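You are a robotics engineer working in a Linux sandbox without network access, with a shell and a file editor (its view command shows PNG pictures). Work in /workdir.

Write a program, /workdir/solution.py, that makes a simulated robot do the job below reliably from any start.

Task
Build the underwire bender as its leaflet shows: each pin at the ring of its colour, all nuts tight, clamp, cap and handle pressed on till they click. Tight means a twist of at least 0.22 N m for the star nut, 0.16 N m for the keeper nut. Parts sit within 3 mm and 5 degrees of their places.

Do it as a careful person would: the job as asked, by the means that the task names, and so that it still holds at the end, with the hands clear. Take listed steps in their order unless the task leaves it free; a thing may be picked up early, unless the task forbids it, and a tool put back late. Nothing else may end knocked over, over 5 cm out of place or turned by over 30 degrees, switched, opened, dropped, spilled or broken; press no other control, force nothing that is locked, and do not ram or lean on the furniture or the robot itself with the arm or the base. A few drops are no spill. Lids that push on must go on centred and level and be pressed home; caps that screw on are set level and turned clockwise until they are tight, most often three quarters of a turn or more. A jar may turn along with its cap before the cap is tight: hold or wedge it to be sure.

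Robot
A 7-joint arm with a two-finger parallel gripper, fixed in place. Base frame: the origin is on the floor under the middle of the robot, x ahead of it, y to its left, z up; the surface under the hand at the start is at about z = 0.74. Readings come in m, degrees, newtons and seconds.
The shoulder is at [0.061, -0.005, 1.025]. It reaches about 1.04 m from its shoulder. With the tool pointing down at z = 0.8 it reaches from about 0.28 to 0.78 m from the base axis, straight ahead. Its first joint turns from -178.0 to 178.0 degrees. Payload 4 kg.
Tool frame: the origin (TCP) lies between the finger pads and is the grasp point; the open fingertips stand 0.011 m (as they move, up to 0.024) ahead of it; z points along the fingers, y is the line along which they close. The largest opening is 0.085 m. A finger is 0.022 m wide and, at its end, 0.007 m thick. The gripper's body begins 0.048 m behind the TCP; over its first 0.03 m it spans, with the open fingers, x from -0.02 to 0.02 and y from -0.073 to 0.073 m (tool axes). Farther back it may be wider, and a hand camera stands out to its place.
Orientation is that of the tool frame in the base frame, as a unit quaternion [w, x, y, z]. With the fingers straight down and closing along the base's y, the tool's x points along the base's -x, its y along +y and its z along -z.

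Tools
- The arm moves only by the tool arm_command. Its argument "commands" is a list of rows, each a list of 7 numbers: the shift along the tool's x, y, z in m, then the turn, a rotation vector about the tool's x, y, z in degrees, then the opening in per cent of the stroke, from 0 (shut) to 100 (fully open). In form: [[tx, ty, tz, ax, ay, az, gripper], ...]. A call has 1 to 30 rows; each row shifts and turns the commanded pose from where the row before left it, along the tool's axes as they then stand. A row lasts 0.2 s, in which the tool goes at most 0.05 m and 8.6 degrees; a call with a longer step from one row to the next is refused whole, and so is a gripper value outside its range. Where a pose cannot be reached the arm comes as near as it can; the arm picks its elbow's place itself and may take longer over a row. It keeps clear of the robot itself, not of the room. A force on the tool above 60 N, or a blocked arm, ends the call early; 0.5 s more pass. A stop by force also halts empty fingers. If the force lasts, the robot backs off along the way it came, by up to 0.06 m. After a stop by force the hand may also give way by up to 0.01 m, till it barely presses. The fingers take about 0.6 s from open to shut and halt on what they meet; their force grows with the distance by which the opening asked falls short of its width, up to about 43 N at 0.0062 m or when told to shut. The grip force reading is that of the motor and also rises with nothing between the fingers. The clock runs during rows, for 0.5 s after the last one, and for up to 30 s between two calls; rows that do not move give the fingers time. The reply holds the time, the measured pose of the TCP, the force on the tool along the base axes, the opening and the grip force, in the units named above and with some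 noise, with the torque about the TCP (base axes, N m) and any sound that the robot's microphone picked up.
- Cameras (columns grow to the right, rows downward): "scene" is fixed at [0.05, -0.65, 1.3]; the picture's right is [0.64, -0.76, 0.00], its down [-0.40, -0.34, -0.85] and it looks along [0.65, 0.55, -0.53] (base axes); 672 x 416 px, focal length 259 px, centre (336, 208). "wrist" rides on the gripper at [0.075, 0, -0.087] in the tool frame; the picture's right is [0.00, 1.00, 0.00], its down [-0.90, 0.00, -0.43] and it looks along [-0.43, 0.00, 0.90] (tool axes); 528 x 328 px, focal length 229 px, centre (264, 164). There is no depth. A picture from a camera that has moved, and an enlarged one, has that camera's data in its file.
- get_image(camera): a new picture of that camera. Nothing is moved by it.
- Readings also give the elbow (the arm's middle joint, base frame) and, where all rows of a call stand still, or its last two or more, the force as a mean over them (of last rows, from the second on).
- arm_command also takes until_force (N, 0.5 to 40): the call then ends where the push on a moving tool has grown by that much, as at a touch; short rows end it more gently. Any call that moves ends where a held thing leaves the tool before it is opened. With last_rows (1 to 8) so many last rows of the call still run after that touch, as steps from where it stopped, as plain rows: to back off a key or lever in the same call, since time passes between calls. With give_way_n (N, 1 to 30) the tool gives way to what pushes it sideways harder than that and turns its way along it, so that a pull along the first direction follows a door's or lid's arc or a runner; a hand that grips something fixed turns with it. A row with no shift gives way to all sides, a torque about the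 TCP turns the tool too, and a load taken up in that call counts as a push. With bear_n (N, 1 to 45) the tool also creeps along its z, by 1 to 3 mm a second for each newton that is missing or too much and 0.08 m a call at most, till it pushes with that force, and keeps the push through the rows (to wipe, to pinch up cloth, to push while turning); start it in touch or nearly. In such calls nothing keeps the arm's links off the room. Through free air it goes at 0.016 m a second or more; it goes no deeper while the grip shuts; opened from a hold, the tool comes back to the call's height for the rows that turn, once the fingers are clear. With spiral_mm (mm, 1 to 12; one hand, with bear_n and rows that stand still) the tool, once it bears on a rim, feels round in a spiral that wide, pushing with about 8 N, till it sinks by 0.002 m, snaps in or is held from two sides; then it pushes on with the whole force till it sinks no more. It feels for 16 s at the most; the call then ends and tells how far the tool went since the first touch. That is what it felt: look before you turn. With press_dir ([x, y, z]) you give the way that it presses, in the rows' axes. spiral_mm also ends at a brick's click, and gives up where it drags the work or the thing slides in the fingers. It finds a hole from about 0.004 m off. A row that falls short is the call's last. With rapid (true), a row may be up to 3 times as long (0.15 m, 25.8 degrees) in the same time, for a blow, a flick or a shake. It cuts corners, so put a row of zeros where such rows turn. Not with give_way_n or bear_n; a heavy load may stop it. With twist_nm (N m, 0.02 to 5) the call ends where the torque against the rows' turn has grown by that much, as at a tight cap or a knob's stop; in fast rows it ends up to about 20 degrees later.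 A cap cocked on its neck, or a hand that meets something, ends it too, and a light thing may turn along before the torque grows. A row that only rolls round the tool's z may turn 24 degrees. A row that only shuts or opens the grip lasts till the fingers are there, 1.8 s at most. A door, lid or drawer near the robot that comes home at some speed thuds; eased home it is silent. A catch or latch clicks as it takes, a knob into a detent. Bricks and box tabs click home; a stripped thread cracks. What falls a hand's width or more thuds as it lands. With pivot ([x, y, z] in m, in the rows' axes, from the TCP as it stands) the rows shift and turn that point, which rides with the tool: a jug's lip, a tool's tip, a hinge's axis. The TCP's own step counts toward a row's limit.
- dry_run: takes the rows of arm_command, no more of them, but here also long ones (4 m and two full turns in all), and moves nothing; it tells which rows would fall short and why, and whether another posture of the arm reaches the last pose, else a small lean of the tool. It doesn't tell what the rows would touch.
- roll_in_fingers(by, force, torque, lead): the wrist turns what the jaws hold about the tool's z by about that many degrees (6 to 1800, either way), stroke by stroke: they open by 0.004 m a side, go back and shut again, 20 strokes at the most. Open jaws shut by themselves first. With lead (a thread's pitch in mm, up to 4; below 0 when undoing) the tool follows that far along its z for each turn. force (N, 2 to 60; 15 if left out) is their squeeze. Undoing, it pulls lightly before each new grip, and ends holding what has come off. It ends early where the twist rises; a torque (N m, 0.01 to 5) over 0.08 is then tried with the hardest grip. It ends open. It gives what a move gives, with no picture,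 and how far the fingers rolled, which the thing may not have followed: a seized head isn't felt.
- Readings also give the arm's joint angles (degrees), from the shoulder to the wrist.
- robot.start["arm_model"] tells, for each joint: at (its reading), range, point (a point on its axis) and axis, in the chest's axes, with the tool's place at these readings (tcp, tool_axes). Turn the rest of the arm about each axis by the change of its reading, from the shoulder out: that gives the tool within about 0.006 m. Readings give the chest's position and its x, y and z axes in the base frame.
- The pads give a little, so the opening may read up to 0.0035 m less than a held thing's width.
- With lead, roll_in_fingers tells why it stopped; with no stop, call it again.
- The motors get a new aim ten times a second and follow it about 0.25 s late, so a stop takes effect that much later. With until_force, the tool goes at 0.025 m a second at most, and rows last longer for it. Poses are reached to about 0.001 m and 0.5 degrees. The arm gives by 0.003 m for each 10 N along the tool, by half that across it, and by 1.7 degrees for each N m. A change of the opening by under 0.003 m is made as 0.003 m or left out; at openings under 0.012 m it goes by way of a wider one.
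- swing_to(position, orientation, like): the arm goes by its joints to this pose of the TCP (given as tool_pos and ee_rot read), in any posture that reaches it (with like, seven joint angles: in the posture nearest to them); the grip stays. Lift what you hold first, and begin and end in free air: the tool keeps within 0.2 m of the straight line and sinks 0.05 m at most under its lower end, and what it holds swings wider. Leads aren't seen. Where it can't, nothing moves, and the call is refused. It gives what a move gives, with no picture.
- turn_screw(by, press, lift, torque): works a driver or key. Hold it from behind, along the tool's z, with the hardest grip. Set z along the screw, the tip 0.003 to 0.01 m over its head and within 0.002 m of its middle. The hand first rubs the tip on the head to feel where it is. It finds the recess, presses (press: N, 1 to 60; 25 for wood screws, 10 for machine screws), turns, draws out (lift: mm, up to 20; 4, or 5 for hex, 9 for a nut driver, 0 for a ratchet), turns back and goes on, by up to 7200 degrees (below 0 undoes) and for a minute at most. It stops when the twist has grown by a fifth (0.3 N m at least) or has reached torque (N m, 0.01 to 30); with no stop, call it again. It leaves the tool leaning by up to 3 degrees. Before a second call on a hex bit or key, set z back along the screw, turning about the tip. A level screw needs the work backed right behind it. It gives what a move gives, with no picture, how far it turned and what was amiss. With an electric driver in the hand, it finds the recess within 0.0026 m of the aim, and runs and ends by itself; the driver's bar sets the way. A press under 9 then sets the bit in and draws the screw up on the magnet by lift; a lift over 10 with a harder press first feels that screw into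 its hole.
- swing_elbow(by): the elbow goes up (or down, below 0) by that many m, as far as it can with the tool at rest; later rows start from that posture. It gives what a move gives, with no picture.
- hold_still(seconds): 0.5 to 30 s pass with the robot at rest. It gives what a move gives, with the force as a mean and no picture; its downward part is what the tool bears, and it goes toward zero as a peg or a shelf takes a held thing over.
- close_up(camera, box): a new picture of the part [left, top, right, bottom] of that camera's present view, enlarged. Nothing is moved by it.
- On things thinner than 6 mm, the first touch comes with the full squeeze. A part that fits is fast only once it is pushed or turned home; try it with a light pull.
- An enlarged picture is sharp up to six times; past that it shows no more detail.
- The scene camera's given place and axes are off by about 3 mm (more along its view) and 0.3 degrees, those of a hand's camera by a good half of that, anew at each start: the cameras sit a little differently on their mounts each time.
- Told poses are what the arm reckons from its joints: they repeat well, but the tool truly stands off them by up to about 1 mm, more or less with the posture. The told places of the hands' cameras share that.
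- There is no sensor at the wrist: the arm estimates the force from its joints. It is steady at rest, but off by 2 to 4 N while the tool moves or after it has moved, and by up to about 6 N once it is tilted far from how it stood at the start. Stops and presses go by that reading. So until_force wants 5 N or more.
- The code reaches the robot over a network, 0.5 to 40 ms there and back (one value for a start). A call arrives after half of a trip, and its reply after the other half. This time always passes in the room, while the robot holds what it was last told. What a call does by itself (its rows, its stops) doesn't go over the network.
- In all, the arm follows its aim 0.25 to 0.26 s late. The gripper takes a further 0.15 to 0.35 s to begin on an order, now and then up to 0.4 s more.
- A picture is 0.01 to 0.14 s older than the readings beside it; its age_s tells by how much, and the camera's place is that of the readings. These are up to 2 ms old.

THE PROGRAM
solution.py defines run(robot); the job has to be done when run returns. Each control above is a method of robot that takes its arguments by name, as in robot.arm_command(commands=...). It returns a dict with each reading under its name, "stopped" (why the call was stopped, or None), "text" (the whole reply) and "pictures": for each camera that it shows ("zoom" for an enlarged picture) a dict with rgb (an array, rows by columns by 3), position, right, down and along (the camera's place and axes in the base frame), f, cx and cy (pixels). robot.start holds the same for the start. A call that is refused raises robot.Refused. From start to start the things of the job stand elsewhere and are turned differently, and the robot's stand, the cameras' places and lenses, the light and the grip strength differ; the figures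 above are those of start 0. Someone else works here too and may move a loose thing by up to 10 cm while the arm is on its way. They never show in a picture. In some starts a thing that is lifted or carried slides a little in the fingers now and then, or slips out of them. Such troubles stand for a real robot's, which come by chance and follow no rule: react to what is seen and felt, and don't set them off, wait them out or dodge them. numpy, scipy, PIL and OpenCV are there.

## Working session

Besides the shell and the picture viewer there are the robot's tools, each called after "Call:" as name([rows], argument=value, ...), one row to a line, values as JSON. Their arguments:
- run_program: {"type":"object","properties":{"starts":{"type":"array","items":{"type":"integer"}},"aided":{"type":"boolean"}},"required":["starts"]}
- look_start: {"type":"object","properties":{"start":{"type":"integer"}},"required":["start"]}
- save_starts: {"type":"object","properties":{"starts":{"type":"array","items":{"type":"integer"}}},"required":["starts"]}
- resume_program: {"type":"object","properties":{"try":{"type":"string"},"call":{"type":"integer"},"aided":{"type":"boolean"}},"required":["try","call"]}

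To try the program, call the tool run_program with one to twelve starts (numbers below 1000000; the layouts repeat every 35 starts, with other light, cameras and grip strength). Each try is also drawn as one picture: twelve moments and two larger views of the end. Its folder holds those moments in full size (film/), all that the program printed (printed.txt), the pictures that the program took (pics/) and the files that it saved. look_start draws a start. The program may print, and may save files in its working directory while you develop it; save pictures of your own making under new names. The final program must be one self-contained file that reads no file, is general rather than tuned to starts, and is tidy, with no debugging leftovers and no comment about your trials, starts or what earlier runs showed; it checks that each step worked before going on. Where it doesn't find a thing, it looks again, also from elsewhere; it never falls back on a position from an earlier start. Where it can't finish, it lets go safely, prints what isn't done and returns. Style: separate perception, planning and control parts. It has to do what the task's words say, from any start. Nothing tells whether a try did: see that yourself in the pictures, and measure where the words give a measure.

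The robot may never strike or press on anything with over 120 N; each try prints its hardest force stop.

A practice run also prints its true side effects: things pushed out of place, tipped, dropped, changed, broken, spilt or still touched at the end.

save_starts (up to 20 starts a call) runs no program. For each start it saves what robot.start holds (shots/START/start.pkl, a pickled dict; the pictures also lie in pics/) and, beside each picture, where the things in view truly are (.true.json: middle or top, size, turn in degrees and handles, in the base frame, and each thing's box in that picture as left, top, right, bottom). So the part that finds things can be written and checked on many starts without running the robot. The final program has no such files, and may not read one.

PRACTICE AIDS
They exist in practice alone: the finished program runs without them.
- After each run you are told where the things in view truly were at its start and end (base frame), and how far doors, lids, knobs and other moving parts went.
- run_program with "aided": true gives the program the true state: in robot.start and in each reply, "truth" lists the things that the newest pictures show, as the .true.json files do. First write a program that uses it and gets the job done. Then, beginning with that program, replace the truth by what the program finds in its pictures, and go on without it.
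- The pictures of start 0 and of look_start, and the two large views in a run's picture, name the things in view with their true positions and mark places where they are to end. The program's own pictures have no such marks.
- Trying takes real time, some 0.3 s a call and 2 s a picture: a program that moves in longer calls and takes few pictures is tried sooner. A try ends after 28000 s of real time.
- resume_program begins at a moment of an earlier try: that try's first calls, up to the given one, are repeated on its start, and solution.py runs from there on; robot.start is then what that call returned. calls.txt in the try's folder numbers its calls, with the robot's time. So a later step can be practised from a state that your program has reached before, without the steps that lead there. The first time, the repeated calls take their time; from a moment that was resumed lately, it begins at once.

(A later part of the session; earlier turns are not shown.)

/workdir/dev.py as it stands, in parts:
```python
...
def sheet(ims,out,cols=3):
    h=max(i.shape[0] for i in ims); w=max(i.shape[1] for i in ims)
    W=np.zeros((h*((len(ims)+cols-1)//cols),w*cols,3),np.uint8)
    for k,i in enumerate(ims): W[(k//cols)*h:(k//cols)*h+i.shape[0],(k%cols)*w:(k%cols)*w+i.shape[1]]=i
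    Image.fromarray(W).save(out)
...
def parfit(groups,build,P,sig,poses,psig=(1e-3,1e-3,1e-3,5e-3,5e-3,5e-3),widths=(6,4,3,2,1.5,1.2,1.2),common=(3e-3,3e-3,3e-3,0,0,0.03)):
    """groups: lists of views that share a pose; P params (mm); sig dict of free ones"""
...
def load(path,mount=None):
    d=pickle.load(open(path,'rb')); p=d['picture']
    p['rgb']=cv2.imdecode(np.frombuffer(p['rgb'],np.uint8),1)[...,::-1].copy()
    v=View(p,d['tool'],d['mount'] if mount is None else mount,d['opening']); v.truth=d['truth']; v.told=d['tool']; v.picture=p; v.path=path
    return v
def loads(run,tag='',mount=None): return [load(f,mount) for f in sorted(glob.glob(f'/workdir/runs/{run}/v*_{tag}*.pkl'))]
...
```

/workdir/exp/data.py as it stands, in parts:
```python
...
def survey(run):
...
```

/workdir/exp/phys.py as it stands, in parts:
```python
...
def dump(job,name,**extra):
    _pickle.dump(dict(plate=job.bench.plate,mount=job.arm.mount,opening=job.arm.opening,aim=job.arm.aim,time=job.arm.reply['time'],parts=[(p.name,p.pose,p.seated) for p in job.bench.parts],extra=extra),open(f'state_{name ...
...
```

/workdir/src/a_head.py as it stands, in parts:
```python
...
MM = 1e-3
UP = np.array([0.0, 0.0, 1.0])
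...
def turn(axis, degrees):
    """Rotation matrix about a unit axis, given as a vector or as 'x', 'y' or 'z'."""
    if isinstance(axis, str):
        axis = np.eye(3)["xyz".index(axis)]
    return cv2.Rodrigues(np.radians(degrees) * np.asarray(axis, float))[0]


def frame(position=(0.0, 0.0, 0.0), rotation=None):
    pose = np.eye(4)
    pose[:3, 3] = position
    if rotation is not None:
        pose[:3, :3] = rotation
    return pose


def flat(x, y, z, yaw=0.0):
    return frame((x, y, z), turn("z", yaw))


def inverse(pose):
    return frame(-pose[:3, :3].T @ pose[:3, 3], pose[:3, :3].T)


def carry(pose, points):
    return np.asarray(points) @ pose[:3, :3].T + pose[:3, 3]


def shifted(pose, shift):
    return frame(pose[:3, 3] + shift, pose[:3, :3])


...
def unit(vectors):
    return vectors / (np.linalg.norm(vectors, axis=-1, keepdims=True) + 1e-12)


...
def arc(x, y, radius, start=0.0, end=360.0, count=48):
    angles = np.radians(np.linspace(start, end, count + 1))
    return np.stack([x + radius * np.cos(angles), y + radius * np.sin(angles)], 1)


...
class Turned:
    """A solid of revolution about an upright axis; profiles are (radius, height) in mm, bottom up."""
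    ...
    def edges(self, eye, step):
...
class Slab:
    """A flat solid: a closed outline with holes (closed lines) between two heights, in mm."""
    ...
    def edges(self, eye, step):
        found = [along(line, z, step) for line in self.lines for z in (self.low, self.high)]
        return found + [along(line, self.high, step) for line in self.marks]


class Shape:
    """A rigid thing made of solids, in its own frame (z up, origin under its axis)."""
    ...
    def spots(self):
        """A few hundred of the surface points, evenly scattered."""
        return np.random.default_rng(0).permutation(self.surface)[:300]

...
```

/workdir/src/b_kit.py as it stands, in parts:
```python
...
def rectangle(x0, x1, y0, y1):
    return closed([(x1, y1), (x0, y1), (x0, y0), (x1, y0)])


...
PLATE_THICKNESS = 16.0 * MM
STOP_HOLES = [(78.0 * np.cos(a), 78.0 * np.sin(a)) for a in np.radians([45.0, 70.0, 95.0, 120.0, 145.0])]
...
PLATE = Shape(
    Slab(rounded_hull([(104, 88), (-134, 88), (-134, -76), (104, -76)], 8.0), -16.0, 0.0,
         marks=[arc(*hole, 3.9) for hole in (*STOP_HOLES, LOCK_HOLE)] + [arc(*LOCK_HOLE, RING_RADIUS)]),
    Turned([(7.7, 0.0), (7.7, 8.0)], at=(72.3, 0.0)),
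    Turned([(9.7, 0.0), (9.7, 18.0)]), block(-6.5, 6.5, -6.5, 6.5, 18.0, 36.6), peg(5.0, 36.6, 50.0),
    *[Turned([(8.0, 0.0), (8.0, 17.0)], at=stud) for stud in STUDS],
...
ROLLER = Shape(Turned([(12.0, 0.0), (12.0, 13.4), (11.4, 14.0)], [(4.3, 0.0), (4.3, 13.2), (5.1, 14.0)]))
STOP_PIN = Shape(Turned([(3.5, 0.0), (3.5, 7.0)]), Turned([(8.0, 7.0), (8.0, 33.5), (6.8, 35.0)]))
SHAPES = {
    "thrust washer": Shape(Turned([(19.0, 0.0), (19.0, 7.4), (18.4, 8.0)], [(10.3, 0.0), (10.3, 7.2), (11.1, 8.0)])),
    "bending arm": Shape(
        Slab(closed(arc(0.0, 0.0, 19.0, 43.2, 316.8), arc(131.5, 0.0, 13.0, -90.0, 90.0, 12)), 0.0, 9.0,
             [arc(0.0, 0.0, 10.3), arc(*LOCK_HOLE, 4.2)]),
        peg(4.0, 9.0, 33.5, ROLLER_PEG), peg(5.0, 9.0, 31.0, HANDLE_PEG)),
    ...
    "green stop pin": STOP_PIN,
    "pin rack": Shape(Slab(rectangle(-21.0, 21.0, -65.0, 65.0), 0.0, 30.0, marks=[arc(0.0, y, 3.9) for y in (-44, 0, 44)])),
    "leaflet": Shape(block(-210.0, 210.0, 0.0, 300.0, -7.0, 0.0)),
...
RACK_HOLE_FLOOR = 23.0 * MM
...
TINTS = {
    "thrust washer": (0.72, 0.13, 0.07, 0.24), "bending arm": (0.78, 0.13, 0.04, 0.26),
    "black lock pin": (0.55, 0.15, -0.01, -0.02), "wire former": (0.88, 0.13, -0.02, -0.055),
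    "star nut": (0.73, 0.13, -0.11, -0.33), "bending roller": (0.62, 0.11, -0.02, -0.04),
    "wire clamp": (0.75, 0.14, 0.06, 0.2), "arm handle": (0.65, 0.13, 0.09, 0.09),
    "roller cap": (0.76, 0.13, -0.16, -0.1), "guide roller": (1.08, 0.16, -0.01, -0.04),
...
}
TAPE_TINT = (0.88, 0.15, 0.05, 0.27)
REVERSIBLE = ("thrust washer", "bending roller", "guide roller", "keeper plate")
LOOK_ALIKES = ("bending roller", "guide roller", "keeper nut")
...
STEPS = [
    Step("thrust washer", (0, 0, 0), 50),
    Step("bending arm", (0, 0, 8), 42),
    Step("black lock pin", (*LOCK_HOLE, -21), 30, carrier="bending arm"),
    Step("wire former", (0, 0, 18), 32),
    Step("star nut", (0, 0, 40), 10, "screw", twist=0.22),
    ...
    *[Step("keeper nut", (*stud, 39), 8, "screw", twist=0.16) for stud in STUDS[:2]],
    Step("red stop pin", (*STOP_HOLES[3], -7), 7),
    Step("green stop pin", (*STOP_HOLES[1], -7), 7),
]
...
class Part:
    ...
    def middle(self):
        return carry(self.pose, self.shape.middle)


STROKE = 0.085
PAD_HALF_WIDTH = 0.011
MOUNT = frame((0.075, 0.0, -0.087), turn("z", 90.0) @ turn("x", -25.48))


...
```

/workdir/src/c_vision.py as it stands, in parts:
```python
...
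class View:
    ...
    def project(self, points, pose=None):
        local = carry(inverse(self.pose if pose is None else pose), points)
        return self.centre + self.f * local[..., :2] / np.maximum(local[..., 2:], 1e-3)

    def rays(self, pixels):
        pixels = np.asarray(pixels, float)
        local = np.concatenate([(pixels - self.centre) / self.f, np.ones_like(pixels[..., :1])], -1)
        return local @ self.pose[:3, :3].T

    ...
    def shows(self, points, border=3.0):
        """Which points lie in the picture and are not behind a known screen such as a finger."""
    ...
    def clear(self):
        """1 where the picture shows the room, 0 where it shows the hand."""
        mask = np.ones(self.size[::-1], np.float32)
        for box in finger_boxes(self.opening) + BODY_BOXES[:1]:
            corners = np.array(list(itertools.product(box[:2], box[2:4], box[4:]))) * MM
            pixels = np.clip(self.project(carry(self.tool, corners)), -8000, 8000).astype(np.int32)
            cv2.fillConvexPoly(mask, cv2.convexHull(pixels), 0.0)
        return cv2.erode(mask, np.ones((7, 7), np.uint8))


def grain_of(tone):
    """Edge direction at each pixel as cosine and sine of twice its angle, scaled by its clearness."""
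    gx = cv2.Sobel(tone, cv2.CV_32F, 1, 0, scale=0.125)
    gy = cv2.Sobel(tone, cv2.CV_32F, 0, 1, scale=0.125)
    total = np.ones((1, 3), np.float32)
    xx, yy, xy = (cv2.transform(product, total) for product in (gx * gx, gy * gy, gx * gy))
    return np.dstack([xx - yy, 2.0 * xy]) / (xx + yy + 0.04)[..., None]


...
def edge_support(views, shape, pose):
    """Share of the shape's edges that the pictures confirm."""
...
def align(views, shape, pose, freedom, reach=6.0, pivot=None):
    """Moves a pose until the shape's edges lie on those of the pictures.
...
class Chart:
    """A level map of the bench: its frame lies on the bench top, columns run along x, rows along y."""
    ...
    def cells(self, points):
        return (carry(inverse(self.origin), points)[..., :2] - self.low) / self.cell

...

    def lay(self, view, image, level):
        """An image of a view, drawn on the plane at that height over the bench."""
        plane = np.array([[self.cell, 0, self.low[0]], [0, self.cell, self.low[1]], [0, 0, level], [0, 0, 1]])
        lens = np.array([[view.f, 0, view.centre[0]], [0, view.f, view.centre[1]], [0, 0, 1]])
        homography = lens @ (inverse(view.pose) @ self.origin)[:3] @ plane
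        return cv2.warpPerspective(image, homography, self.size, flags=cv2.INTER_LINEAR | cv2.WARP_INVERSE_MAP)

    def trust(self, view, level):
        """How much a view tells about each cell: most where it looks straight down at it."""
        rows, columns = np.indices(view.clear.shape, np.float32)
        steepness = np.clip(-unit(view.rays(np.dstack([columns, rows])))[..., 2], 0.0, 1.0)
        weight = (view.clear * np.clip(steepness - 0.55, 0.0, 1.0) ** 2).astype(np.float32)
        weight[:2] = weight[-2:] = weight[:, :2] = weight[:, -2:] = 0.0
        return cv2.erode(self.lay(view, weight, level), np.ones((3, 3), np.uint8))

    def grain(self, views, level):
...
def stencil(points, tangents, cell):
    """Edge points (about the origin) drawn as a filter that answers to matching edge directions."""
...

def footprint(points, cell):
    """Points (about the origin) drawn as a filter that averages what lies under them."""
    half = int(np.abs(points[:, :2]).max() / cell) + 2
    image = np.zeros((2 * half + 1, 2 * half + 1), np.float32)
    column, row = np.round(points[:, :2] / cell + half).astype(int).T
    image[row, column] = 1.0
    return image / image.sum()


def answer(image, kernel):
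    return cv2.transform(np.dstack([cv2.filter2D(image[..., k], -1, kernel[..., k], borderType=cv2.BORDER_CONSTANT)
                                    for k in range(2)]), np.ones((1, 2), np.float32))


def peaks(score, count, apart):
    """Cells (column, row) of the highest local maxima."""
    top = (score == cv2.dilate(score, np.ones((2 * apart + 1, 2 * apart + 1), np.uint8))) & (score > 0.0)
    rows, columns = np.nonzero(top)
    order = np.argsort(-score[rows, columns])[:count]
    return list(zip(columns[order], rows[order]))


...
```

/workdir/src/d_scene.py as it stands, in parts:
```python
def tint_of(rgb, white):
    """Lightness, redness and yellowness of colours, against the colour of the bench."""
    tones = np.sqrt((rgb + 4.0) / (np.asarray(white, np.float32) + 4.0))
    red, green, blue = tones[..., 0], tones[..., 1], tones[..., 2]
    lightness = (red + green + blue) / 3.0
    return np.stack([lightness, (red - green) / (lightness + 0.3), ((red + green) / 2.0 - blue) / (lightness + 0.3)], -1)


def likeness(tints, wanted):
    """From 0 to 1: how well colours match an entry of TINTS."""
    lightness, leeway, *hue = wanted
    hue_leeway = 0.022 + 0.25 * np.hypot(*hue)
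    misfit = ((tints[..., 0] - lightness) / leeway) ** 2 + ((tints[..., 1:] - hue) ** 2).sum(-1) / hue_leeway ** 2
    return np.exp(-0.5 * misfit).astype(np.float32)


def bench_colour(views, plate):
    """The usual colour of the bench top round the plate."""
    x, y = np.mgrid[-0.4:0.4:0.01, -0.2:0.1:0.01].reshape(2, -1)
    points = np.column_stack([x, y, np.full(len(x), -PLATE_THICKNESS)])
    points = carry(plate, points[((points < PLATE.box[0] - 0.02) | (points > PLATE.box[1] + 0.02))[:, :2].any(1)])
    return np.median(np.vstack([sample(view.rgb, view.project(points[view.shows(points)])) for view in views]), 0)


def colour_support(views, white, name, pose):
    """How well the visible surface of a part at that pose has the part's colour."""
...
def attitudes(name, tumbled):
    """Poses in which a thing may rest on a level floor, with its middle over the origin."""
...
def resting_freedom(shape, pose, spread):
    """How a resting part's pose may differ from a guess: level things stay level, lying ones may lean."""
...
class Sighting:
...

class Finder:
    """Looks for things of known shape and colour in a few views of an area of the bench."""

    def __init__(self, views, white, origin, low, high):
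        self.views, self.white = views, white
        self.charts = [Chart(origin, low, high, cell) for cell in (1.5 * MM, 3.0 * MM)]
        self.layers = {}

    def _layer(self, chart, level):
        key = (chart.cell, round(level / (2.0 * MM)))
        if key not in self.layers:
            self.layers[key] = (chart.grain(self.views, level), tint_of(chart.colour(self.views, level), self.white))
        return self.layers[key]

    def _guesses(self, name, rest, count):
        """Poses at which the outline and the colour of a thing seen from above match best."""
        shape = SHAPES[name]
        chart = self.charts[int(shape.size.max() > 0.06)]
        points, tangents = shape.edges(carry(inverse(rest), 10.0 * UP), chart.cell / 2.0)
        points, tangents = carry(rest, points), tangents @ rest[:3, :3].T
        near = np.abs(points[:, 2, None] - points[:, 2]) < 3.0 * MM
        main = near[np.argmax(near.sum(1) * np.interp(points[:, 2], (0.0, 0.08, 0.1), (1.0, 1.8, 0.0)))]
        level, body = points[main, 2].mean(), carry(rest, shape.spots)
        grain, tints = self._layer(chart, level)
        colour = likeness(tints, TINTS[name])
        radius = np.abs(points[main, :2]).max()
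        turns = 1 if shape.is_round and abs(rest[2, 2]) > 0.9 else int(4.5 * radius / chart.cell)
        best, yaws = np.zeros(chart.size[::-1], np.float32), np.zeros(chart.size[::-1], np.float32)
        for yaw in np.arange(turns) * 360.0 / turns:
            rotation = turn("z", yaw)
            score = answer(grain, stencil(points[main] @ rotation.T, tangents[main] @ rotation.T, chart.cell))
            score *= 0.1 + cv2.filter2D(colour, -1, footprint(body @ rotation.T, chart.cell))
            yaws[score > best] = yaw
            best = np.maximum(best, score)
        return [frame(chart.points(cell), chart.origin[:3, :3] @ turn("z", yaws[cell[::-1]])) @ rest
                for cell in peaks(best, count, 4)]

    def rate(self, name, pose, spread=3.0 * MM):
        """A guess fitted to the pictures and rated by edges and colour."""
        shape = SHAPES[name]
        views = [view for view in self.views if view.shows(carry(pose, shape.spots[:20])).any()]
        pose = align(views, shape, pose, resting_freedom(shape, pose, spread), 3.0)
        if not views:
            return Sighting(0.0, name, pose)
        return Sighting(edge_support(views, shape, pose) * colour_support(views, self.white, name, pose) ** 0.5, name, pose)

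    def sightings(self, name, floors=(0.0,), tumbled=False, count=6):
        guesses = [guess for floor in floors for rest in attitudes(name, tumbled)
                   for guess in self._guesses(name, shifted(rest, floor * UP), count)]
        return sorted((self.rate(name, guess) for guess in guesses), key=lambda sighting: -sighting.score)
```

View /workdir/v/a.png

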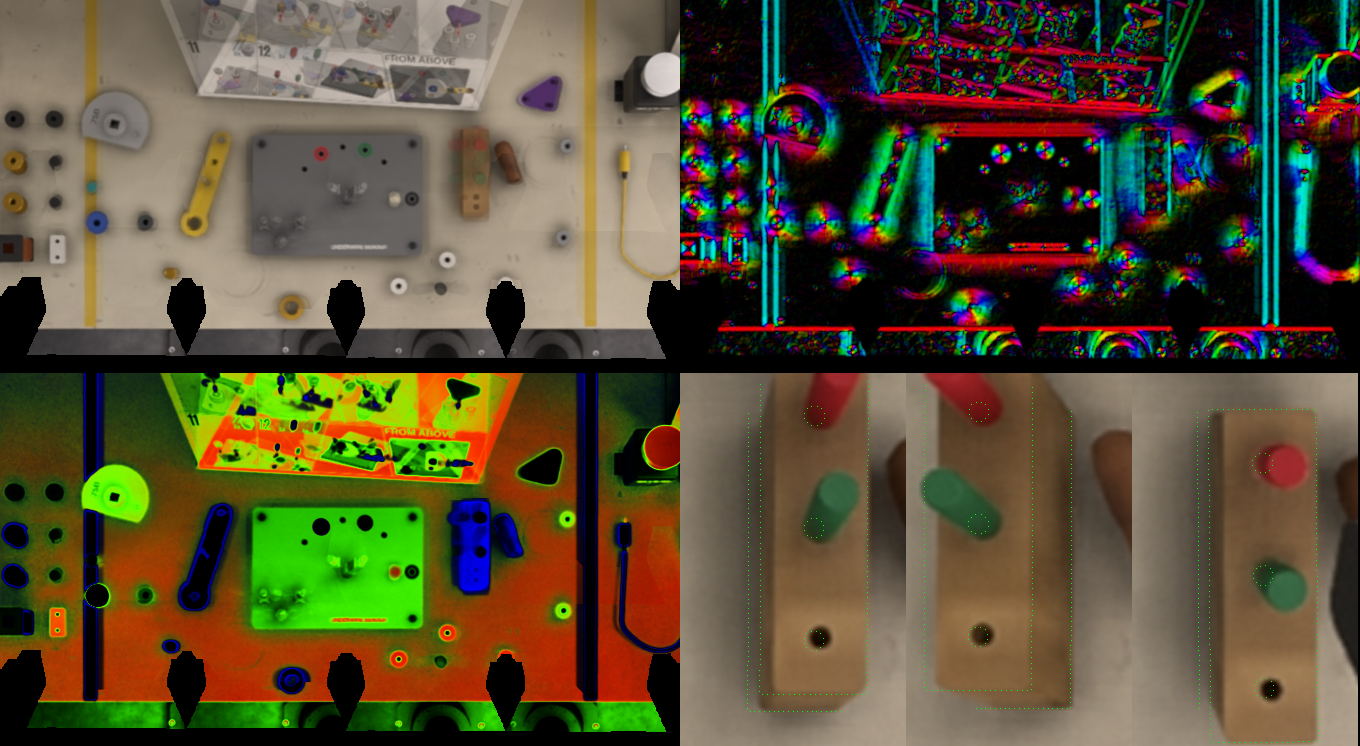

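```bash
cd /workdir && cat > exp/t3.py <<'EOF'
from exp.data import *
def build(P): return Shape(Slab(rectangle(-P['w'],P['w'],-P['l'],P['l']),0,P['h'],marks=[arc(0,y*P['s'],P['r']) for y in (-1,)]))
G=[];poses=[]
for run in RUNS[:8]:
    V,plate,mount,T=survey(run); G.append(V+loads(run,'hand',mount)); poses.append(plate@flat(0.189,0.0395,-0.016))
P,poses=parfit(G,build,dict(w=18,l=65,h=30,s=44,r=3.9),dict(w=2,l=2,h=2,s=1,r=1),poses,psig=(1e-3,1e-3,1e-5,1e-9,1e-9,5e-3),widths=(3,2,1.5,1.2,1.2),common=(1e-3,1e-3,0,0,0,0.01))
print([round(edge_support(V,build(P),p),2) for V,p in zip(G,poses)])
EOF
python3 exp/t3.py
```

```text
{'w': 18.03, 'l': 64.9, 'h': 33.92, 's': 43.91, 'r': 3.88}
[0.87, 0.88, 0.87, 0.87, 0.84, 0.81, 0.82, 0.87]
```

```bash
cd /workdir && python3 - <<'EOF'
p='/workdir/src/b_kit.py'; s=open(p).read()
s=s.replace("rectangle(-21.0, 21.0, -65.0, 65.0), 0.0, 30.0","rectangle(-18.0, 18.0, -65.0, 65.0), 0.0, 34.0")
s=s.replace("STOP_PIN = Shape(Turned([(3.5, 0.0), (3.5, 7.0)]), Turned([(8.0, 7.0), (8.0, 33.5), (6.8, 35.0)]))","STOP_PIN = Shape(Turned([(3.5, 0.0), (3.5, 11.0)]), Turned([(8.0, 11.0), (8.0, 33.5), (6.8, 35.0)]))")
s=s.replace("(*STOP_HOLES[3], -7), 7)","(*STOP_HOLES[3], -11), 11)").replace("(*STOP_HOLES[1], -7), 7)","(*STOP_HOLES[1], -11), 11)")
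open(p,'w').write(s)
p='/workdir/src/c_vision.py'; s=open(p).read()
s=s.replace("(xx + yy + 0.04)","(xx + yy + 0.15)")
s=s.replace('''    def trust(self, view, level):
        """How much a view tells about each cell: most where it looks straight down at it."""
        rows, columns = np.indices(view.clear.shape, np.float32)
        steepness = np.clip(-unit(view.rays(np.dstack([columns, rows])))[..., 2], 0.0, 1.0)
        weight = (view.clear * np.clip(steepness - 0.55, 0.0, 1.0) ** 2).astype(np.float32)
        weight[:2] = weight[-2:] = weight[:, :2] = weight[:, -2:] = 0.0
        return cv2.erode(self.lay(view, weight, level), np.ones((3, 3), np.uint8))
''','''    def trust(self, view, level):
        return cv2.erode(self.lay(view, view.trust, level), np.ones((3, 3), np.uint8))
''')
s=s.replace('''        return cv2.erode(mask, np.ones((7, 7), np.uint8))
''','''        mask[[0, -1]] = mask[:, [0, -1]] = 0.0
        return cv2.erode(mask, np.ones((7, 7), np.uint8))

    @cached_property
    def trust(self):
        """How much each pixel tells about the bench: most where it looks straight down."""
        rows, columns = np.indices(self.clear.shape, np.float32)
        steepness = -unit(self.rays(np.dstack([columns, rows])))[..., 2]
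        return (self.clear * np.clip(steepness - 0.55, 0.0, 1.0) ** 2).astype(np.float32)
''')
open(p,'w').write(s)
EOF
cat > exp/find.py <<'EOF'
from exp.data import *
import collections
good=collections.defaultdict(list); bad=collections.defaultdict(list)
for run in RUNS[int(sys.argv[1]):int(sys.argv[2])]:
    V,plate,mount,T=survey(run); t0=time.time()
    white=bench_colour(V,plate); origin=shifted(plate,-PLATE_THICKNESS*UP)
    for v in V: v.screens.append((PLATE,plate))
    F=Finder(V,white,origin,(-0.52,-0.26),(0.5,0.3)); line=run
    for name in ['leaflet','pin rack']:
        S=F.sightings(name); line+=' %s %.2f (%.2f) %s'%(name,S[0].score,max([s.score for s in S if np.linalg.norm((s.pose-S[0].pose)[:3,3])>0.01]+[0]),np.round((inverse(plate)@S[0].pose)[:2,3]*1e3))
        for v in V: v.screens.append((SHAPES[name],S[0].pose))
    for name in list(TINTS)[:-2]:
        S=F.sightings(name,(RACK_HOLE_FLOOR,) if 'stop' in name else (0.0,),count=14 if name in LOOK_ALIKES else 5)
        for t in T:
            if t['name']==name: good[name].append((round(max([s.score for s in S if np.linalg.norm(carry(s.pose,SHAPES[name].middle)-t['centre'])<0.006]+[0]),2),run[9:]))
        for s in S:
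            m=carry(s.pose,SHAPES[name].middle); near=min(T,key=lambda t:np.linalg.norm(t['centre']-m)); d=np.linalg.norm(near['centre']-m)
            if near['name']==name and d<0.03: continue
            bad[name].append((round(s.score,2),run[9:],near['name'][:9] if d<0.03 else np.round(carry(inverse(plate),m)[:2]*1e3).astype(int).tolist()))
    print(line,'%.0fs'%(time.time()-t0),flush=True)
for n in good: print(n,'median %.2f'%np.median([g[0] for g in good[n]]),sorted(good[n])[:4],'\n      BAD',sorted(bad[n],key=lambda b:-b[0])[:5])
EOF
(python3 exp/find.py 0 8 > /tmp/f1.txt &  python3 exp/find.py 8 15 > /tmp/f2.txt; wait); cat /tmp/f1.txt /tmp/f2.txt | sed 's/np.float64//g'
```

```text
010_start0 leaflet 0.66 (0.53) [-12. 146.] pin rack 0.56 (0.29) [189.  40.] 26s
018_start1 leaflet 0.67 (0.45) [-28. 139.] pin rack 0.56 (0.14) [188.  40.] 21s
018_start2 leaflet 0.71 (0.49) [ 25. 168.] pin rack 0.56 (0.25) [188.  40.] 22s
018_start3 leaflet 0.69 (0.56) [-39. 175.] pin rack 0.55 (0.17) [188.  40.] 21s
018_start4 leaflet 0.68 (0.55) [-16. 157.] pin rack 0.54 (0.16) [188.  40.] 20s
018_start5 leaflet 0.62 (0.54) [ 29. 143.] pin rack 0.52 (0.40) [188.  40.] 20s
018_start6 leaflet 0.72 (0.51) [ -2. 158.] pin rack 0.53 (0.15) [188.  40.] 22s
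010_start7 leaflet 0.67 (0.47) [-102.  138.] pin rack 0.53 (0.13) [188.  40.] 24s
thrust washer median 0.65 [(0.62, '5'), (0.63, '6'), (0.64, '0'), (0.64, '7')] 
      BAD [(0.48, '2', [-161, -33]), (0.42, '0', [-229, -36]), (0.42, '3', [-161, -70]), (0.39, '4', [-203, -28]), (0.38, '5', [-218, -35])]
bending arm median 0.60 [(0.58, '5'), (0.59, '4'), (0.59, '7'), (0.6, '0')] 
      BAD [(0.32, '4', [-201, 69]), (0.31, '0', [-199, 56]), (0.24, '5', [367, 246]), (0.21, '3', [-389, 36]), (0.2, '1', [-389, 48])]
black lock pin median 0.54 [(0, '7'), (0.5, '1'), (0.51, '6'), (0.54, '0')] 
      BAD [(0.39, '2', [481, 248]), (0.39, '4', [-430, 112]), (0.39, '6', [471, 145]), (0.39, '7', [480, 249]), (0.38, '1', 'black thu')]
wire former median 0.70 [(0.63, '6'), (0.67, '5'), (0.69, '4'), (0.7, '0')] 
      BAD [(0.51, '5', [168, 183]), (0.36, '4', [-98, -46]), (0.35, '1', [74, -35]), (0.34, '7', [66, 184]), (0.31, '5', [81, -36])]
star nut median 0.64 [(0.59, '7'), (0.61, '6'), (0.63, '1'), (0.64, '4')] 
      BAD [(0.1, '4', 'keeper pl'), (0.1, '5', 'keeper pl'), (0.1, '5', 'keeper pl'), (0.09, '1', 'wire form'), (0.09, '2', 'keeper pl')]
bending roller median 0.60 [(0.48, '5'), (0.57, '4'), (0.58, '0'), (0.6, '7')] 
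      BAD [(0.47, '2', [-502, 122]), (0.46, '5', [-443, 121]), (0.43, '0', [-502, 121]), (0.43, '4', [-502, 120]), (0.43, '7', [-502, 121])]
wire clamp median 0.48 [(0.47, '3'), (0.47, '4'), (0.47, '6'), (0.48, '7')] 
      BAD [(0.37, '5', [-215, 101]), (0.35, '2', [-161, -33]), (0.35, '6', [-191, -13]), (0.34, '0', [-187, 93]), (0.34, '1', [-190, -20])]
arm handle median 0.61 [(0.41, '3'), (0.46, '7'), (0.6, '5'), (0.61, '0')] 
      BAD [(0.58, '0', [200, 74]), (0.54, '2', [199, 75]), (0.51, '1', [199, 75]), (0.49, '0', [200, 53]), (0.49, '3', [199, 47])]
roller cap median 0.48 [(0.43, '4'), (0.44, '0'), (0.44, '3'), (0.46, '5')] 
      BAD [(0.15, '5', 'wire form'), (0.0, '0', [26, 75]), (0.0, '0', [98, -70]), (0.0, '0', [98, 82]), (0.0, '0', [98, 1])]
guide roller median 0.67 [(0, '0'), (0, '4'), (0, '7'), (0.61, '5')] 
      BAD [(0.53, '7', [-31, 150]), (0.5, '5', [-179, 150]), (0.49, '0', [52, 152]), (0.49, '7', [-155, 148]), (0.48, '0', [183, 144])]
keeper plate median 0.68 [(0.63, '0'), (0.66, '4'), (0.66, '5'), (0.67, '6')] 
      BAD [(0.09, '6', [-84, -217]), (0.08, '4', [-79, -216]), (0.07, '2', [-80, -216]), (0.07, '2', [91, -216]), (0.06, '0', [345, -220])]
keeper nut median 0.56 [(0, '1'), (0, '2'), (0, '2'), (0, '4')] 
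      BAD [(0.69, '6', 'guide rol'), (0.65, '2', 'guide rol'), (0.64, '3', [312, 86]), (0.64, '6', [295, 12]), (0.64, '6', [295, 12])]
red stop pin median 0.58 [(0.57, '0'), (0.57, '7'), (0.58, '4'), (0.58, '5')] 
      BAD [(0.28, '0', [-472, -77]), (0.28, '6', [-471, -76]), (0.27, '1', 'magnet co'), (0.27, '2', [-472, -77]), (0.27, '3', [-471, -77])]
green stop pin median 0.47 [(0.45, '5'), (0.46, '0'), (0.46, '3'), (0.47, '1')] 
      BAD [(0.09, '5', [2, 76]), (0.09, '6', [-457, -76]), (0.08, '0', [-380, 1]), (0.08, '1', [-457, -70]), (0.08, '1', [-458, -82])]
018_start8 leaflet 0.54 (0.46) [ -9. 168.] pin rack 0.54 (0.39) [188.  40.] 27s
018_start9 leaflet 0.63 (0.52) [ 17. 157.] pin rack 0.54 (0.36) [188.  40.] 21s
018_start10 leaflet 0.68 (0.48) [-11. 165.] pin rack 0.53 (0.12) [188.  40.] 24s
018_start11 leaflet 0.65 (0.50) [-16. 145.] pin rack 0.55 (0.14) [188.  40.] 26s
010_start12 leaflet 0.68 (0.51) [-49. 175.] pin rack 0.55 (0.38) [188.  40.] 21s
018_start13 leaflet 0.54 (0.50) [-383.   90.] pin rack 0.58 (0.15) [188.  40.] 26s
018_start14 leaflet 0.69 (0.50) [-25. 162.] pin rack 0.56 (0.12) [188.  40.] 21s
thrust washer median 0.63 [(0.54, '12'), (0.61, '14'), (0.62, '8'), (0.63, '10')] 
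      BAD [(0.45, '9', [-213, 34]), (0.45, '12', [-129, -111]), (0.42, '14', [-213, -15]), (0.38, '8', [-113, -185]), (0.38, '10', [-182, -66])]
bending arm median 0.61 [(0.58, '10'), (0.59, '11'), (0.6, '9'), (0.61, '13')] 
      BAD [(0.34, '14', [-183, 77]), (0.29, '10', [-174, 30]), (0.27, '8', [-138, -173]), (0.27, '12', [-101, -119]), (0.24, '8', [-389, -11])]
black lock pin median 0.49 [(0, '13'), (0, '9'), (0.41, '10'), (0.49, '12')] 
      BAD [(0.42, '9', [424, 157]), (0.41, '13', [481, 252]), (0.4, '10', [471, 143]), (0.4, '13', [441, 141]), (0.39, '9', [-486, 116])]
wire former median 0.68 [(0.57, '10'), (0.66, '13'), (0.68, '11'), (0.68, '12')] 
      BAD [(0.48, '11', [130, 175]), (0.37, '11', [-96, -46]), (0.34, '13', [-112, -35]), (0.31, '9', [-111, -35]), (0.31, '11', [157, 178])]
star nut median 0.64 [(0.56, '10'), (0.58, '13'), (0.64, '12'), (0.64, '8')] 
      BAD [(0.1, '9', 'keeper pl'), (0.1, '13', [287, -84]), (0.09, '8', 'keeper pl'), (0.09, '14', 'keeper pl'), (0.08, '9', 'wire form')]
bending roller median 0.57 [(0.51, '10'), (0.56, '13'), (0.57, '11'), (0.57, '9')] 
      BAD [(0.46, '9', [-501, 120]), (0.43, '11', [-502, 121]), (0.42, '8', [-502, 121]), (0.41, '11', [-442, 121]), (0.4, '8', [486, 148])]
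wire clamp median 0.00 [(0, '10'), (0, '11'), (0, '12'), (0, '14')] 
      BAD [(0.39, '13', [-194, -34]), (0.35, '14', [-172, 114]), (0.33, '13', [-168, 98]), (0.33, '13', 'thrust wa'), (0.32, '11', [-166, 53])]
arm handle median 0.57 [(0.48, '12'), (0.57, '11'), (0.57, '13'), (0.57, '14')] 
      BAD [(0.54, '8', [199, 74]), (0.53, '14', [199, 74]), (0.51, '12', [199, 74]), (0.51, '13', [200, 73]), (0.5, '11', [200, 75])]
roller cap median 0.50 [(0.44, '8'), (0.48, '10'), (0.49, '13'), (0.5, '11')] 
      BAD [(0.14, '13', [-80, 256]), (0.0, '8', [27, 73]), (0.0, '8', [98, -70]), (0.0, '8', [-46, 241]), (0.0, '8', [129, 196])]
guide roller median 0.67 [(0, '13'), (0, '9'), (0.61, '13'), (0.62, '11')] 
      BAD [(0.5, '10', [60, 175]), (0.49, '8', [59, 175]), (0.48, '11', [46, 151]), (0.48, '12', [23, 182]), (0.46, '8', [-434, -85])]
keeper plate median 0.65 [(0.56, '12'), (0.59, '10'), (0.64, '9'), (0.65, '14')] 
      BAD [(0.1, '13', [-35, 216]), (0.1, '13', [83, 204]), (0.08, '8', [48, -221]), (0.07, '10', [-304, -221]), (0.07, '12', [-50, -220])]
keeper nut median 0.56 [(0, '13'), (0, '14'), (0, '8'), (0, '9')] 
      BAD [(0.67, '13', 'guide rol'), (0.67, '14', [256, 93]), (0.63, '11', 'guide rol'), (0.61, '12', 'guide rol'), (0.6, '11', 'guide rol')]
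red stop pin median 0.57 [(0.54, '10'), (0.56, '13'), (0.56, '9'), (0.57, '11')] 
      BAD [(0.28, '8', [-471, -77]), (0.28, '11', [-471, -77]), (0.27, '10', [-473, -77]), (0.27, '12', [-472, -77]), (0.26, '14', [-471, -77])]
green stop pin median 0.46 [(0.44, '10'), (0.45, '13'), (0.45, '9'), (0.46, '11')] 
      BAD [(0.11, '8', 'black loc'), (0.1, '14', 'black loc'), (0.09, '11', 'black loc'), (0.08, '12', [-458, -83]), (0.08, '13', [2, 76])]
```

```bash
cd /workdir && python3 - <<'EOF'
p='/workdir/src/c_vision.py'; s=open(p).read()
old=s[s.index("def footprint"):s.index("def answer")]
s=s.replace(old,'''def footprint(points, cell):
    """Points (about the origin) drawn as a filter: the mean over their outline less half that around it."""
    half = int(np.abs(points[:, :2]).max() / cell) + 6
    body = np.zeros((2 * half + 1, 2 * half + 1), np.uint8)
    cv2.fillConvexPoly(body, cv2.convexHull(np.round(points[:, :2] / cell + half).astype(np.int32)), 1)
    ring = cv2.dilate(body, np.ones((9, 9), np.uint8)) - cv2.dilate(body, np.ones((3, 3), np.uint8))
    return (body / body.sum() - 0.5 * ring / ring.sum()).astype(np.float32)


''')
s=s.replace('''    def lay(self, view, image, level):''','''    def fill(self, image, points, value):
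        """Paints the outline of the points into an image of the chart."""
        cv2.fillConvexPoly(image, cv2.convexHull(np.round(self.cells(points)).astype(np.int32)), value)

    def lay(self, view, image, level):''')
open(p,'w').write(s)
p='/workdir/src/b_kit.py'; s=open(p).read()
s=s.replace("TAPE_TINT = (0.88, 0.15, 0.05, 0.27)","BENCH_TINT, TAPE_TINT = (0.95, 0.2, 0.0, 0.0), (0.88, 0.15, 0.05, 0.27)")
open(p,'w').write(s)
p='/workdir/src/d_scene.py'; s=open(p).read()
s=s.replace('''    hue_leeway = 0.022 + 0.25 * np.hypot(*hue)
''','''    hue_leeway = 0.016 + 0.27 * np.hypot(*hue)
''')
old=s[s.index("class Finder"):]
s=s.replace(old,'''class Finder:
    """Looks for things of known shape and colour in a few views of a square of the bench."""

    def __init__(self, views, bench, low, high):
        self.views, self.bench = views, bench
        self.charts = [Chart(bench.origin, low, high, cell) for cell in (1.5 * MM, 3.0 * MM)]
        self.layers = {}

    def _layer(self, chart, level):
        key = (chart.cell, round(level / (2.0 * MM)))
        if key not in self.layers:
            self.layers[key] = (chart.grain(self.views, level), tint_of(chart.colour(self.views, level), self.bench.white))
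        return self.layers[key]

    def _floors(self, chart):
        """For each cell the height at which a thing would rest there; negative where the place is taken."""
        floors = np.zeros(chart.size[::-1], np.float32)
        chart.fill(floors, carry(self.bench.plate, PLATE.surface), PLATE_THICKNESS)
        for part in self.bench.located():
            if part.name == "pin rack":
                chart.fill(floors, part.points, RACK_HOLE_FLOOR)
            elif not part.seated:
                chart.fill(floors, part.points, -1.0)
        return floors

    def _guesses(self, name, rest, floor, count):
        """Poses at which the outline and the colour of a thing seen from above match best."""
        shape, rest = SHAPES[name], shifted(rest, floor * UP)
        chart = self.charts[int(shape.size.max() > 0.06)]
        points, tangents = shape.edges(carry(inverse(rest), 10.0 * UP), chart.cell / 2.0)
        points, tangents = carry(rest, points), tangents @ rest[:3, :3].T
        near = np.abs(points[:, 2, None] - points[:, 2]) < 3.0 * MM
        main = near[np.argmax(near.sum(1) * np.interp(points[:, 2], (0.0, 0.08, 0.1), (1.0, 1.8, 0.0)))]
        grain, tints = self._layer(chart, points[main, 2].mean())
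        colour, body = likeness(tints, TINTS[name]), carry(rest, shape.spots)
        turns = 1 if shape.is_round and abs(rest[2, 2]) > 0.9 else int(4.5 * np.abs(points[main, :2]).max() / chart.cell)
        best, yaws = np.zeros(chart.size[::-1], np.float32), np.zeros(chart.size[::-1], np.float32)
        for yaw in np.arange(turns) * 360.0 / turns:
            rotation = turn("z", yaw)
            score = answer(grain, stencil(points[main] @ rotation.T, tangents[main] @ rotation.T, chart.cell))
            score *= 0.05 + np.maximum(cv2.filter2D(colour, -1, footprint(body @ rotation.T, chart.cell)), 0.0)
            yaws[score > best] = yaw
            best = np.maximum(best, score)
        best *= ndimage.binary_dilation(np.abs(self._floors(chart) - floor) < MM, iterations=2)
        return [frame(chart.points(cell), chart.origin[:3, :3] @ turn("z", yaws[cell[::-1]])) @ rest
                for cell in peaks(best, count, 5)]

    def rate(self, name, pose, spread=3.0 * MM):
        """A guess fitted to the pictures and rated by edges and colour."""
        shape = SHAPES[name]
        views = [view for view in self.views if view.shows(carry(pose, shape.spots[:20])).any()]
        if not views:
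            return Sighting(0.0, name, pose)
        pose = align(views, shape, pose, resting_freedom(shape, pose, spread), 3.0)
        return Sighting(edge_support(views, shape, pose) * colour_support(views, self.bench.white, name, pose) ** 0.5, name, pose)

    def sightings(self, name, floors=(0.0,), tumbled=False, count=6):
        guesses = [guess for floor in floors for rest in attitudes(name, tumbled) for guess in self._guesses(name, rest, floor, count)]
        return sorted((self.rate(name, guess) for guess in guesses), key=lambda sighting: -sighting.score)


class Bench:
    """What is known of the bench and of the things on it."""

    def __init__(self, plate, white):
        self.plate, self.white = plate, white
        self.origin = shifted(plate, -PLATE_THICKNESS * UP)
        self.z = self.origin[2, 3]
        self.parts = [Part(step.name) for step in STEPS] + [Part("leaflet"), Part("pin rack")]
        self.clutter = np.empty((0, 3))

    def located(self):
        return [part for part in self.parts if part.pose is not None]

    def obstacles(self, without=None):
        return np.vstack([carry(self.plate, PLATE.surface), self.clutter,
                          *[part.points for part in self.located() if part is not without]])
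''')
open(p,'w').write(s)
p='/workdir/src/b_kit.py'; s=open(p).read()
s=s.replace('''        return carry(self.pose, self.shape.middle)

''','''        return carry(self.pose, self.shape.middle)

    @property
    def points(self):
        return carry(self.pose, self.shape.surface)

''')
open(p,'w').write(s)
EOF
cat > exp/find.py <<'EOF'
from exp.data import *
import collections
good=collections.defaultdict(list); bad=collections.defaultdict(list)
for run in RUNS[int(sys.argv[1]):int(sys.argv[2])]:
    V,plate,mount,T=survey(run); t0=time.time()
    B=Bench(plate,bench_colour(V,plate))
    for v in V: v.screens.append((PLATE,plate))
    F=Finder(V,B,(-0.52,-0.26),(0.5,0.3)); line=run
    for name in ['leaflet','pin rack','bending arm','wire former','keeper plate','star nut','thrust washer','roller cap','red stop pin','green stop pin','arm handle','wire clamp','black lock pin',*LOOK_ALIKES]:
        S=F.sightings(name,(RACK_HOLE_FLOOR,) if 'stop' in name else (0.0,),count=12 if name in LOOK_ALIKES+('leaflet',) else 5)
        if name in ('leaflet','pin rack'): line+=' %s %.2f (%.2f) %s'%(name,S[0].score,max([s.score for s in S if np.linalg.norm((s.pose-S[0].pose)[:3,3])>0.01]+[0]),np.round((inverse(plate)@S[0].pose)[:2,3]*1e3))
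        else:
          for t in T:
            if t['name']==name: good[name].append((round(max([s.score for s in S if np.linalg.norm(carry(s.pose,SHAPES[name].middle)-t['centre'])<0.006]+[0]),2),run[9:],np.round(carry(inverse(plate),t['centre'])[:2]*1e3).astype(int).tolist()))
          for s in S:
            m=carry(s.pose,SHAPES[name].middle); near=min(T,key=lambda t:np.linalg.norm(t['centre']-m)); d=np.linalg.norm(near['centre']-m)
            if near['name']==name and d<0.03: continue
            bad[name].append((round(s.score,2),run[9:],near['name'][:9] if d<0.03 else np.round(carry(inverse(plate),m)[:2]*1e3).astype(int).tolist()))
        if name not in LOOK_ALIKES and S:
            [p for p in B.parts if p.name==name][0].pose=S[0].pose
            for v in V: v.screens.append((SHAPES[name],S[0].pose))
    print(line,'%.0fs'%(time.time()-t0),flush=True)
pickle.dump((good,bad),open(f'/tmp/find{sys.argv[1]}.pkl','wb'))
EOF
cat > exp/findsum.py <<'EOF'
import pickle,numpy as np
g1,b1=pickle.load(open('/tmp/find0.pkl','rb')); g2,b2=pickle.load(open('/tmp/find8.pkl','rb'))
for n in g1:
    g=g1[n]+g2[n]; b=b1[n]+b2[n]
    print(n,'median %.2f'%np.median([x[0] for x in g]),sorted(g)[:4],'\n      BAD',sorted(b,key=lambda b:-b[0])[:4])
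EOF
export OMP_NUM_THREADS=1 OPENBLAS_NUM_THREADS=1; (python3 exp/find.py 0 8 > /tmp/f1.txt &  python3 exp/find.py 8 15 > /tmp/f2.txt; wait); cat /tmp/f1.txt /tmp/f2.txt | cut -c10- ; python3 exp/findsum.py| sed 's/np.float64//g'
```

```text
0 leaflet 0.64 (0.52) [-12. 146.] pin rack 0.55 (0.29) [189.  40.] 25s
1 leaflet 0.53 (0.52) [-395.   51.] pin rack 0.55 (0.12) [188.  40.] 26s
2 leaflet 0.54 (0.53) [-395.   49.] pin rack 0.55 (0.10) [188.  40.] 26s
3 leaflet 0.53 (0.51) [-55. 175.] pin rack 0.54 (0.13) [188.  40.] 25s
4 leaflet 0.53 (0.53) [ 25. 158.] pin rack 0.53 (0.10) [188.  40.] 25s
5 leaflet 0.58 (0.53) [ -16. -198.] pin rack 0.50 (0.38) [188.  40.] 26s
6 leaflet 0.60 (0.53) [ 10. 158.] pin rack 0.52 (0.10) [188.  40.] 24s
7 leaflet 0.55 (0.55) [-395.   54.] pin rack 0.52 (0.23) [188.  40.] 25s
8 leaflet 0.55 (0.50) [-22. 166.] pin rack 0.54 (0.38) [188.  40.] 24s
9 leaflet 0.52 (0.51) [373.  84.] pin rack 0.53 (0.35) [188.  40.] 25s
10 leaflet 0.54 (0.51) [-27. 166.] pin rack 0.52 (0.23) [188.  40.] 26s
11 leaflet 0.52 (0.51) [-395.   62.] pin rack 0.54 (0.12) [188.  40.] 23s
12 leaflet 0.53 (0.50) [373.  13.] pin rack 0.54 (0.12) [188.  40.] 24s
13 leaflet 0.54 (0.52) [-48. 175.] pin rack 0.54 (0.14) [188.  41.] 23s
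14 leaflet 0.56 (0.52) [-13. 162.] pin rack 0.55 (0.09) [188.  40.] 24s
bending arm median 0.60 [(0.57, '13', [-180, 27]), (0.58, '10', [-177, -3]), (0.58, '5', [-216, 28]), (0.58, '7', [-195, 33])] 
      BAD [(0.28, '11', [-390, 17]), (0.27, '11', [-390, 149]), (0.26, '1', [-389, 71]), (0.26, '9', [368, 173])]
wire former median 0.69 [(0.56, '10', [-321, 175]), (0.62, '6', [-320, 170]), (0.67, '12', [-211, 51]), (0.67, '5', [-342, 165])] 
      BAD [(0.32, '8', [397, -234]), (0.31, '13', [-26, 235]), (0.3, '2', [430, -237]), (0.3, '5', [394, -233])]
keeper plate median 0.66 [(0.56, '12', [303, 175]), (0.59, '10', [262, 95]), (0.63, '0', [298, 151]), (0.64, '14', [242, -133])] 
      BAD [(0.11, '1', [104, 172]), (0.11, '2', [128, 197]), (0.11, '11', [163, 291]), (0.1, '1', [139, 288])]
star nut median 0.65 [(0.56, '10', [-255, -33]), (0.58, '13', [-249, -105]), (0.58, '7', [-242, -116]), (0.61, '6', [-253, -68])] 
      BAD [(0.12, '5', [-135, 290]), (0.09, '2', [40, 214]), (0.09, '11', [128, 165]), (0.08, '1', [113, 171])]
thrust washer median 0.64 [(0.54, '12', [-370, 175]), (0.6, '14', [-18, 116]), (0.62, '11', [-144, -151]), (0.62, '5', [-417, -152])] 
      BAD [(0.33, '4', [-499, -2]), (0.32, '12', [-498, -1]), (0.31, '0', [-499, -1]), (0.31, '14', [-500, 55])]
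roller cap median 0.49 [(0.0, '5', [-403, -18]), (0.42, '4', [-390, -83]), (0.43, '0', [-383, 18]), (0.43, '3', [-388, -30])] 
      BAD [(0.17, '7', 'bending r'), (0.17, '9', 'bending r'), (0.17, '13', 'bending r'), (0.16, '3', 'bending r')]
red stop pin median 0.58 [(0.55, '10', [188, 84]), (0.57, '0', [189, 83]), (0.57, '11', [188, 83]), (0.57, '9', [188, 84])] 
      BAD [(0.12, '6', 'green sto'), (0.12, '6', [187, -6]), (0.12, '6', [187, -16]), (0.12, '10', 'black loc')]
green stop pin median 0.45 [(0.42, '10', [188, 40]), (0.43, '13', [188, 40]), (0.43, '5', [188, 41]), (0.44, '0', [189, 39])] 
      BAD [(0.05, '2', [212, -8]), (0.04, '6', 'red stop '), (0.03, '7', 'red stop '), (0.02, '1', 'red stop ')]
arm handle median 0.57 [(0.4, '3', [241, 98]), (0.44, '4', [249, 185]), (0.44, '7', [278, 123]), (0.46, '12', [144, 121])] 
      BAD [(0.48, '14', [200, 74]), (0.47, '0', 'red stop '), (0.47, '3', [200, 74]), (0.46, '1', [199, 74])]
wire clamp median 0.47 [(0, '10', [-242, -178]), (0, '12', [-261, -165]), (0, '14', [-222, -136]), (0.0, '5', [-324, -102])] 
      BAD [(0.31, '0', 'star nut'), (0.31, '9', 'keeper nu'), (0.29, '5', [363, -94]), (0.27, '12', 'star nut')]
black lock pin median 0.48 [(0, '13', [100, -121]), (0, '7', [117, -55]), (0, '9', [148, -44]), (0.37, '10', [197, -36])] 
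      BAD [(0.39, '13', [481, 252]), (0.38, '7', [480, 249]), (0.37, '2', [481, 248]), (0.37, '4', [-430, 112])]
bending roller median 0.57 [(0, '5', [-173, -148]), (0.49, '10', [-261, -104]), (0.53, '13', [-337, -117]), (0.54, '11', [-382, 82])] 
      BAD [(0.46, '13', [-444, 121]), (0.44, '5', [-443, 121]), (0.42, '9', [-501, 121]), (0.4, '0', [-502, 121])]
guide roller median 0.66 [(0, '0', [238, -130]), (0, '13', [-76, 138]), (0, '13', [229, -159]), (0, '4', [238, -148])] 
      BAD [(0.47, '3', 'end stop'), (0.46, '8', [-434, -85]), (0.45, '5', [368, -113]), (0.45, '6', [-434, -84])]
keeper nut median 0.51 [(0, '1', [231, -16]), (0, '12', [259, -25]), (0, '13', [247, 19]), (0, '14', [248, 46])] 
      BAD [(0.69, '6', 'guide rol'), (0.64, '2', 'guide rol'), (0.64, '14', [256, 93]), (0.63, '11', 'guide rol')]
```

```bash
cd /workdir && cat > exp/t4.py <<'EOF'
from exp.data import *
rows=[]
for run,(x,y),name in [('018_start1',(231,-16),'keeper nut'),('010_start12',(259,-25),'keeper nut'),('018_start14',(248,46),'keeper nut'),('018_start13',(100,-121),'black lock pin'),('018_start9',(148,-44),'black lock pin'),('018_start5',(-403,-18),'roller cap'),('018_start13',(-76,138),'guide roller')]:
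    V,plate,mount,T=survey(run); B=Bench(plate,bench_colour(V,plate)); p=carry(plate,(x*MM,y*MM,0))
    ims=[]
    for v in V:
        u=v.project(p)
        if (u>10).all() and (u<v.size-10).all(): ims.append(cv2.resize(cv2.getRectSubPix(v.rgb,(60,60),tuple(u)),None,fx=3,fy=3,interpolation=cv2.INTER_CUBIC).clip(0,255).astype(np.uint8))
    ims=(ims+[ims[0]*0]*5)[:5]
    ch=Chart(B.origin,(x*MM-0.045,y*MM-0.045),(x*MM+0.0451,y*MM+0.0451),1.5*MM); lv=SHAPES[name].size[2]
    c=ch.colour(V,lv); g=ch.grain(V,lv); hsv=np.dstack([(np.arctan2(g[...,1],g[...,0])/np.pi*90+90),np.full(g.shape[:2],255),np.linalg.norm(g,axis=2)*255]).astype(np.uint8)
    for im in (c,cv2.cvtColor(hsv,cv2.COLOR_HSV2RGB),np.dstack([likeness(tint_of(c,B.white),TINTS[name])*255]*3)): ims.append(cv2.resize(im[::-1].astype(np.uint8),(180,180)))
    rows+=ims
sheet(rows,'v/a.png',8)
EOF
python3 exp/t4.py
```

```text
(no output)
```

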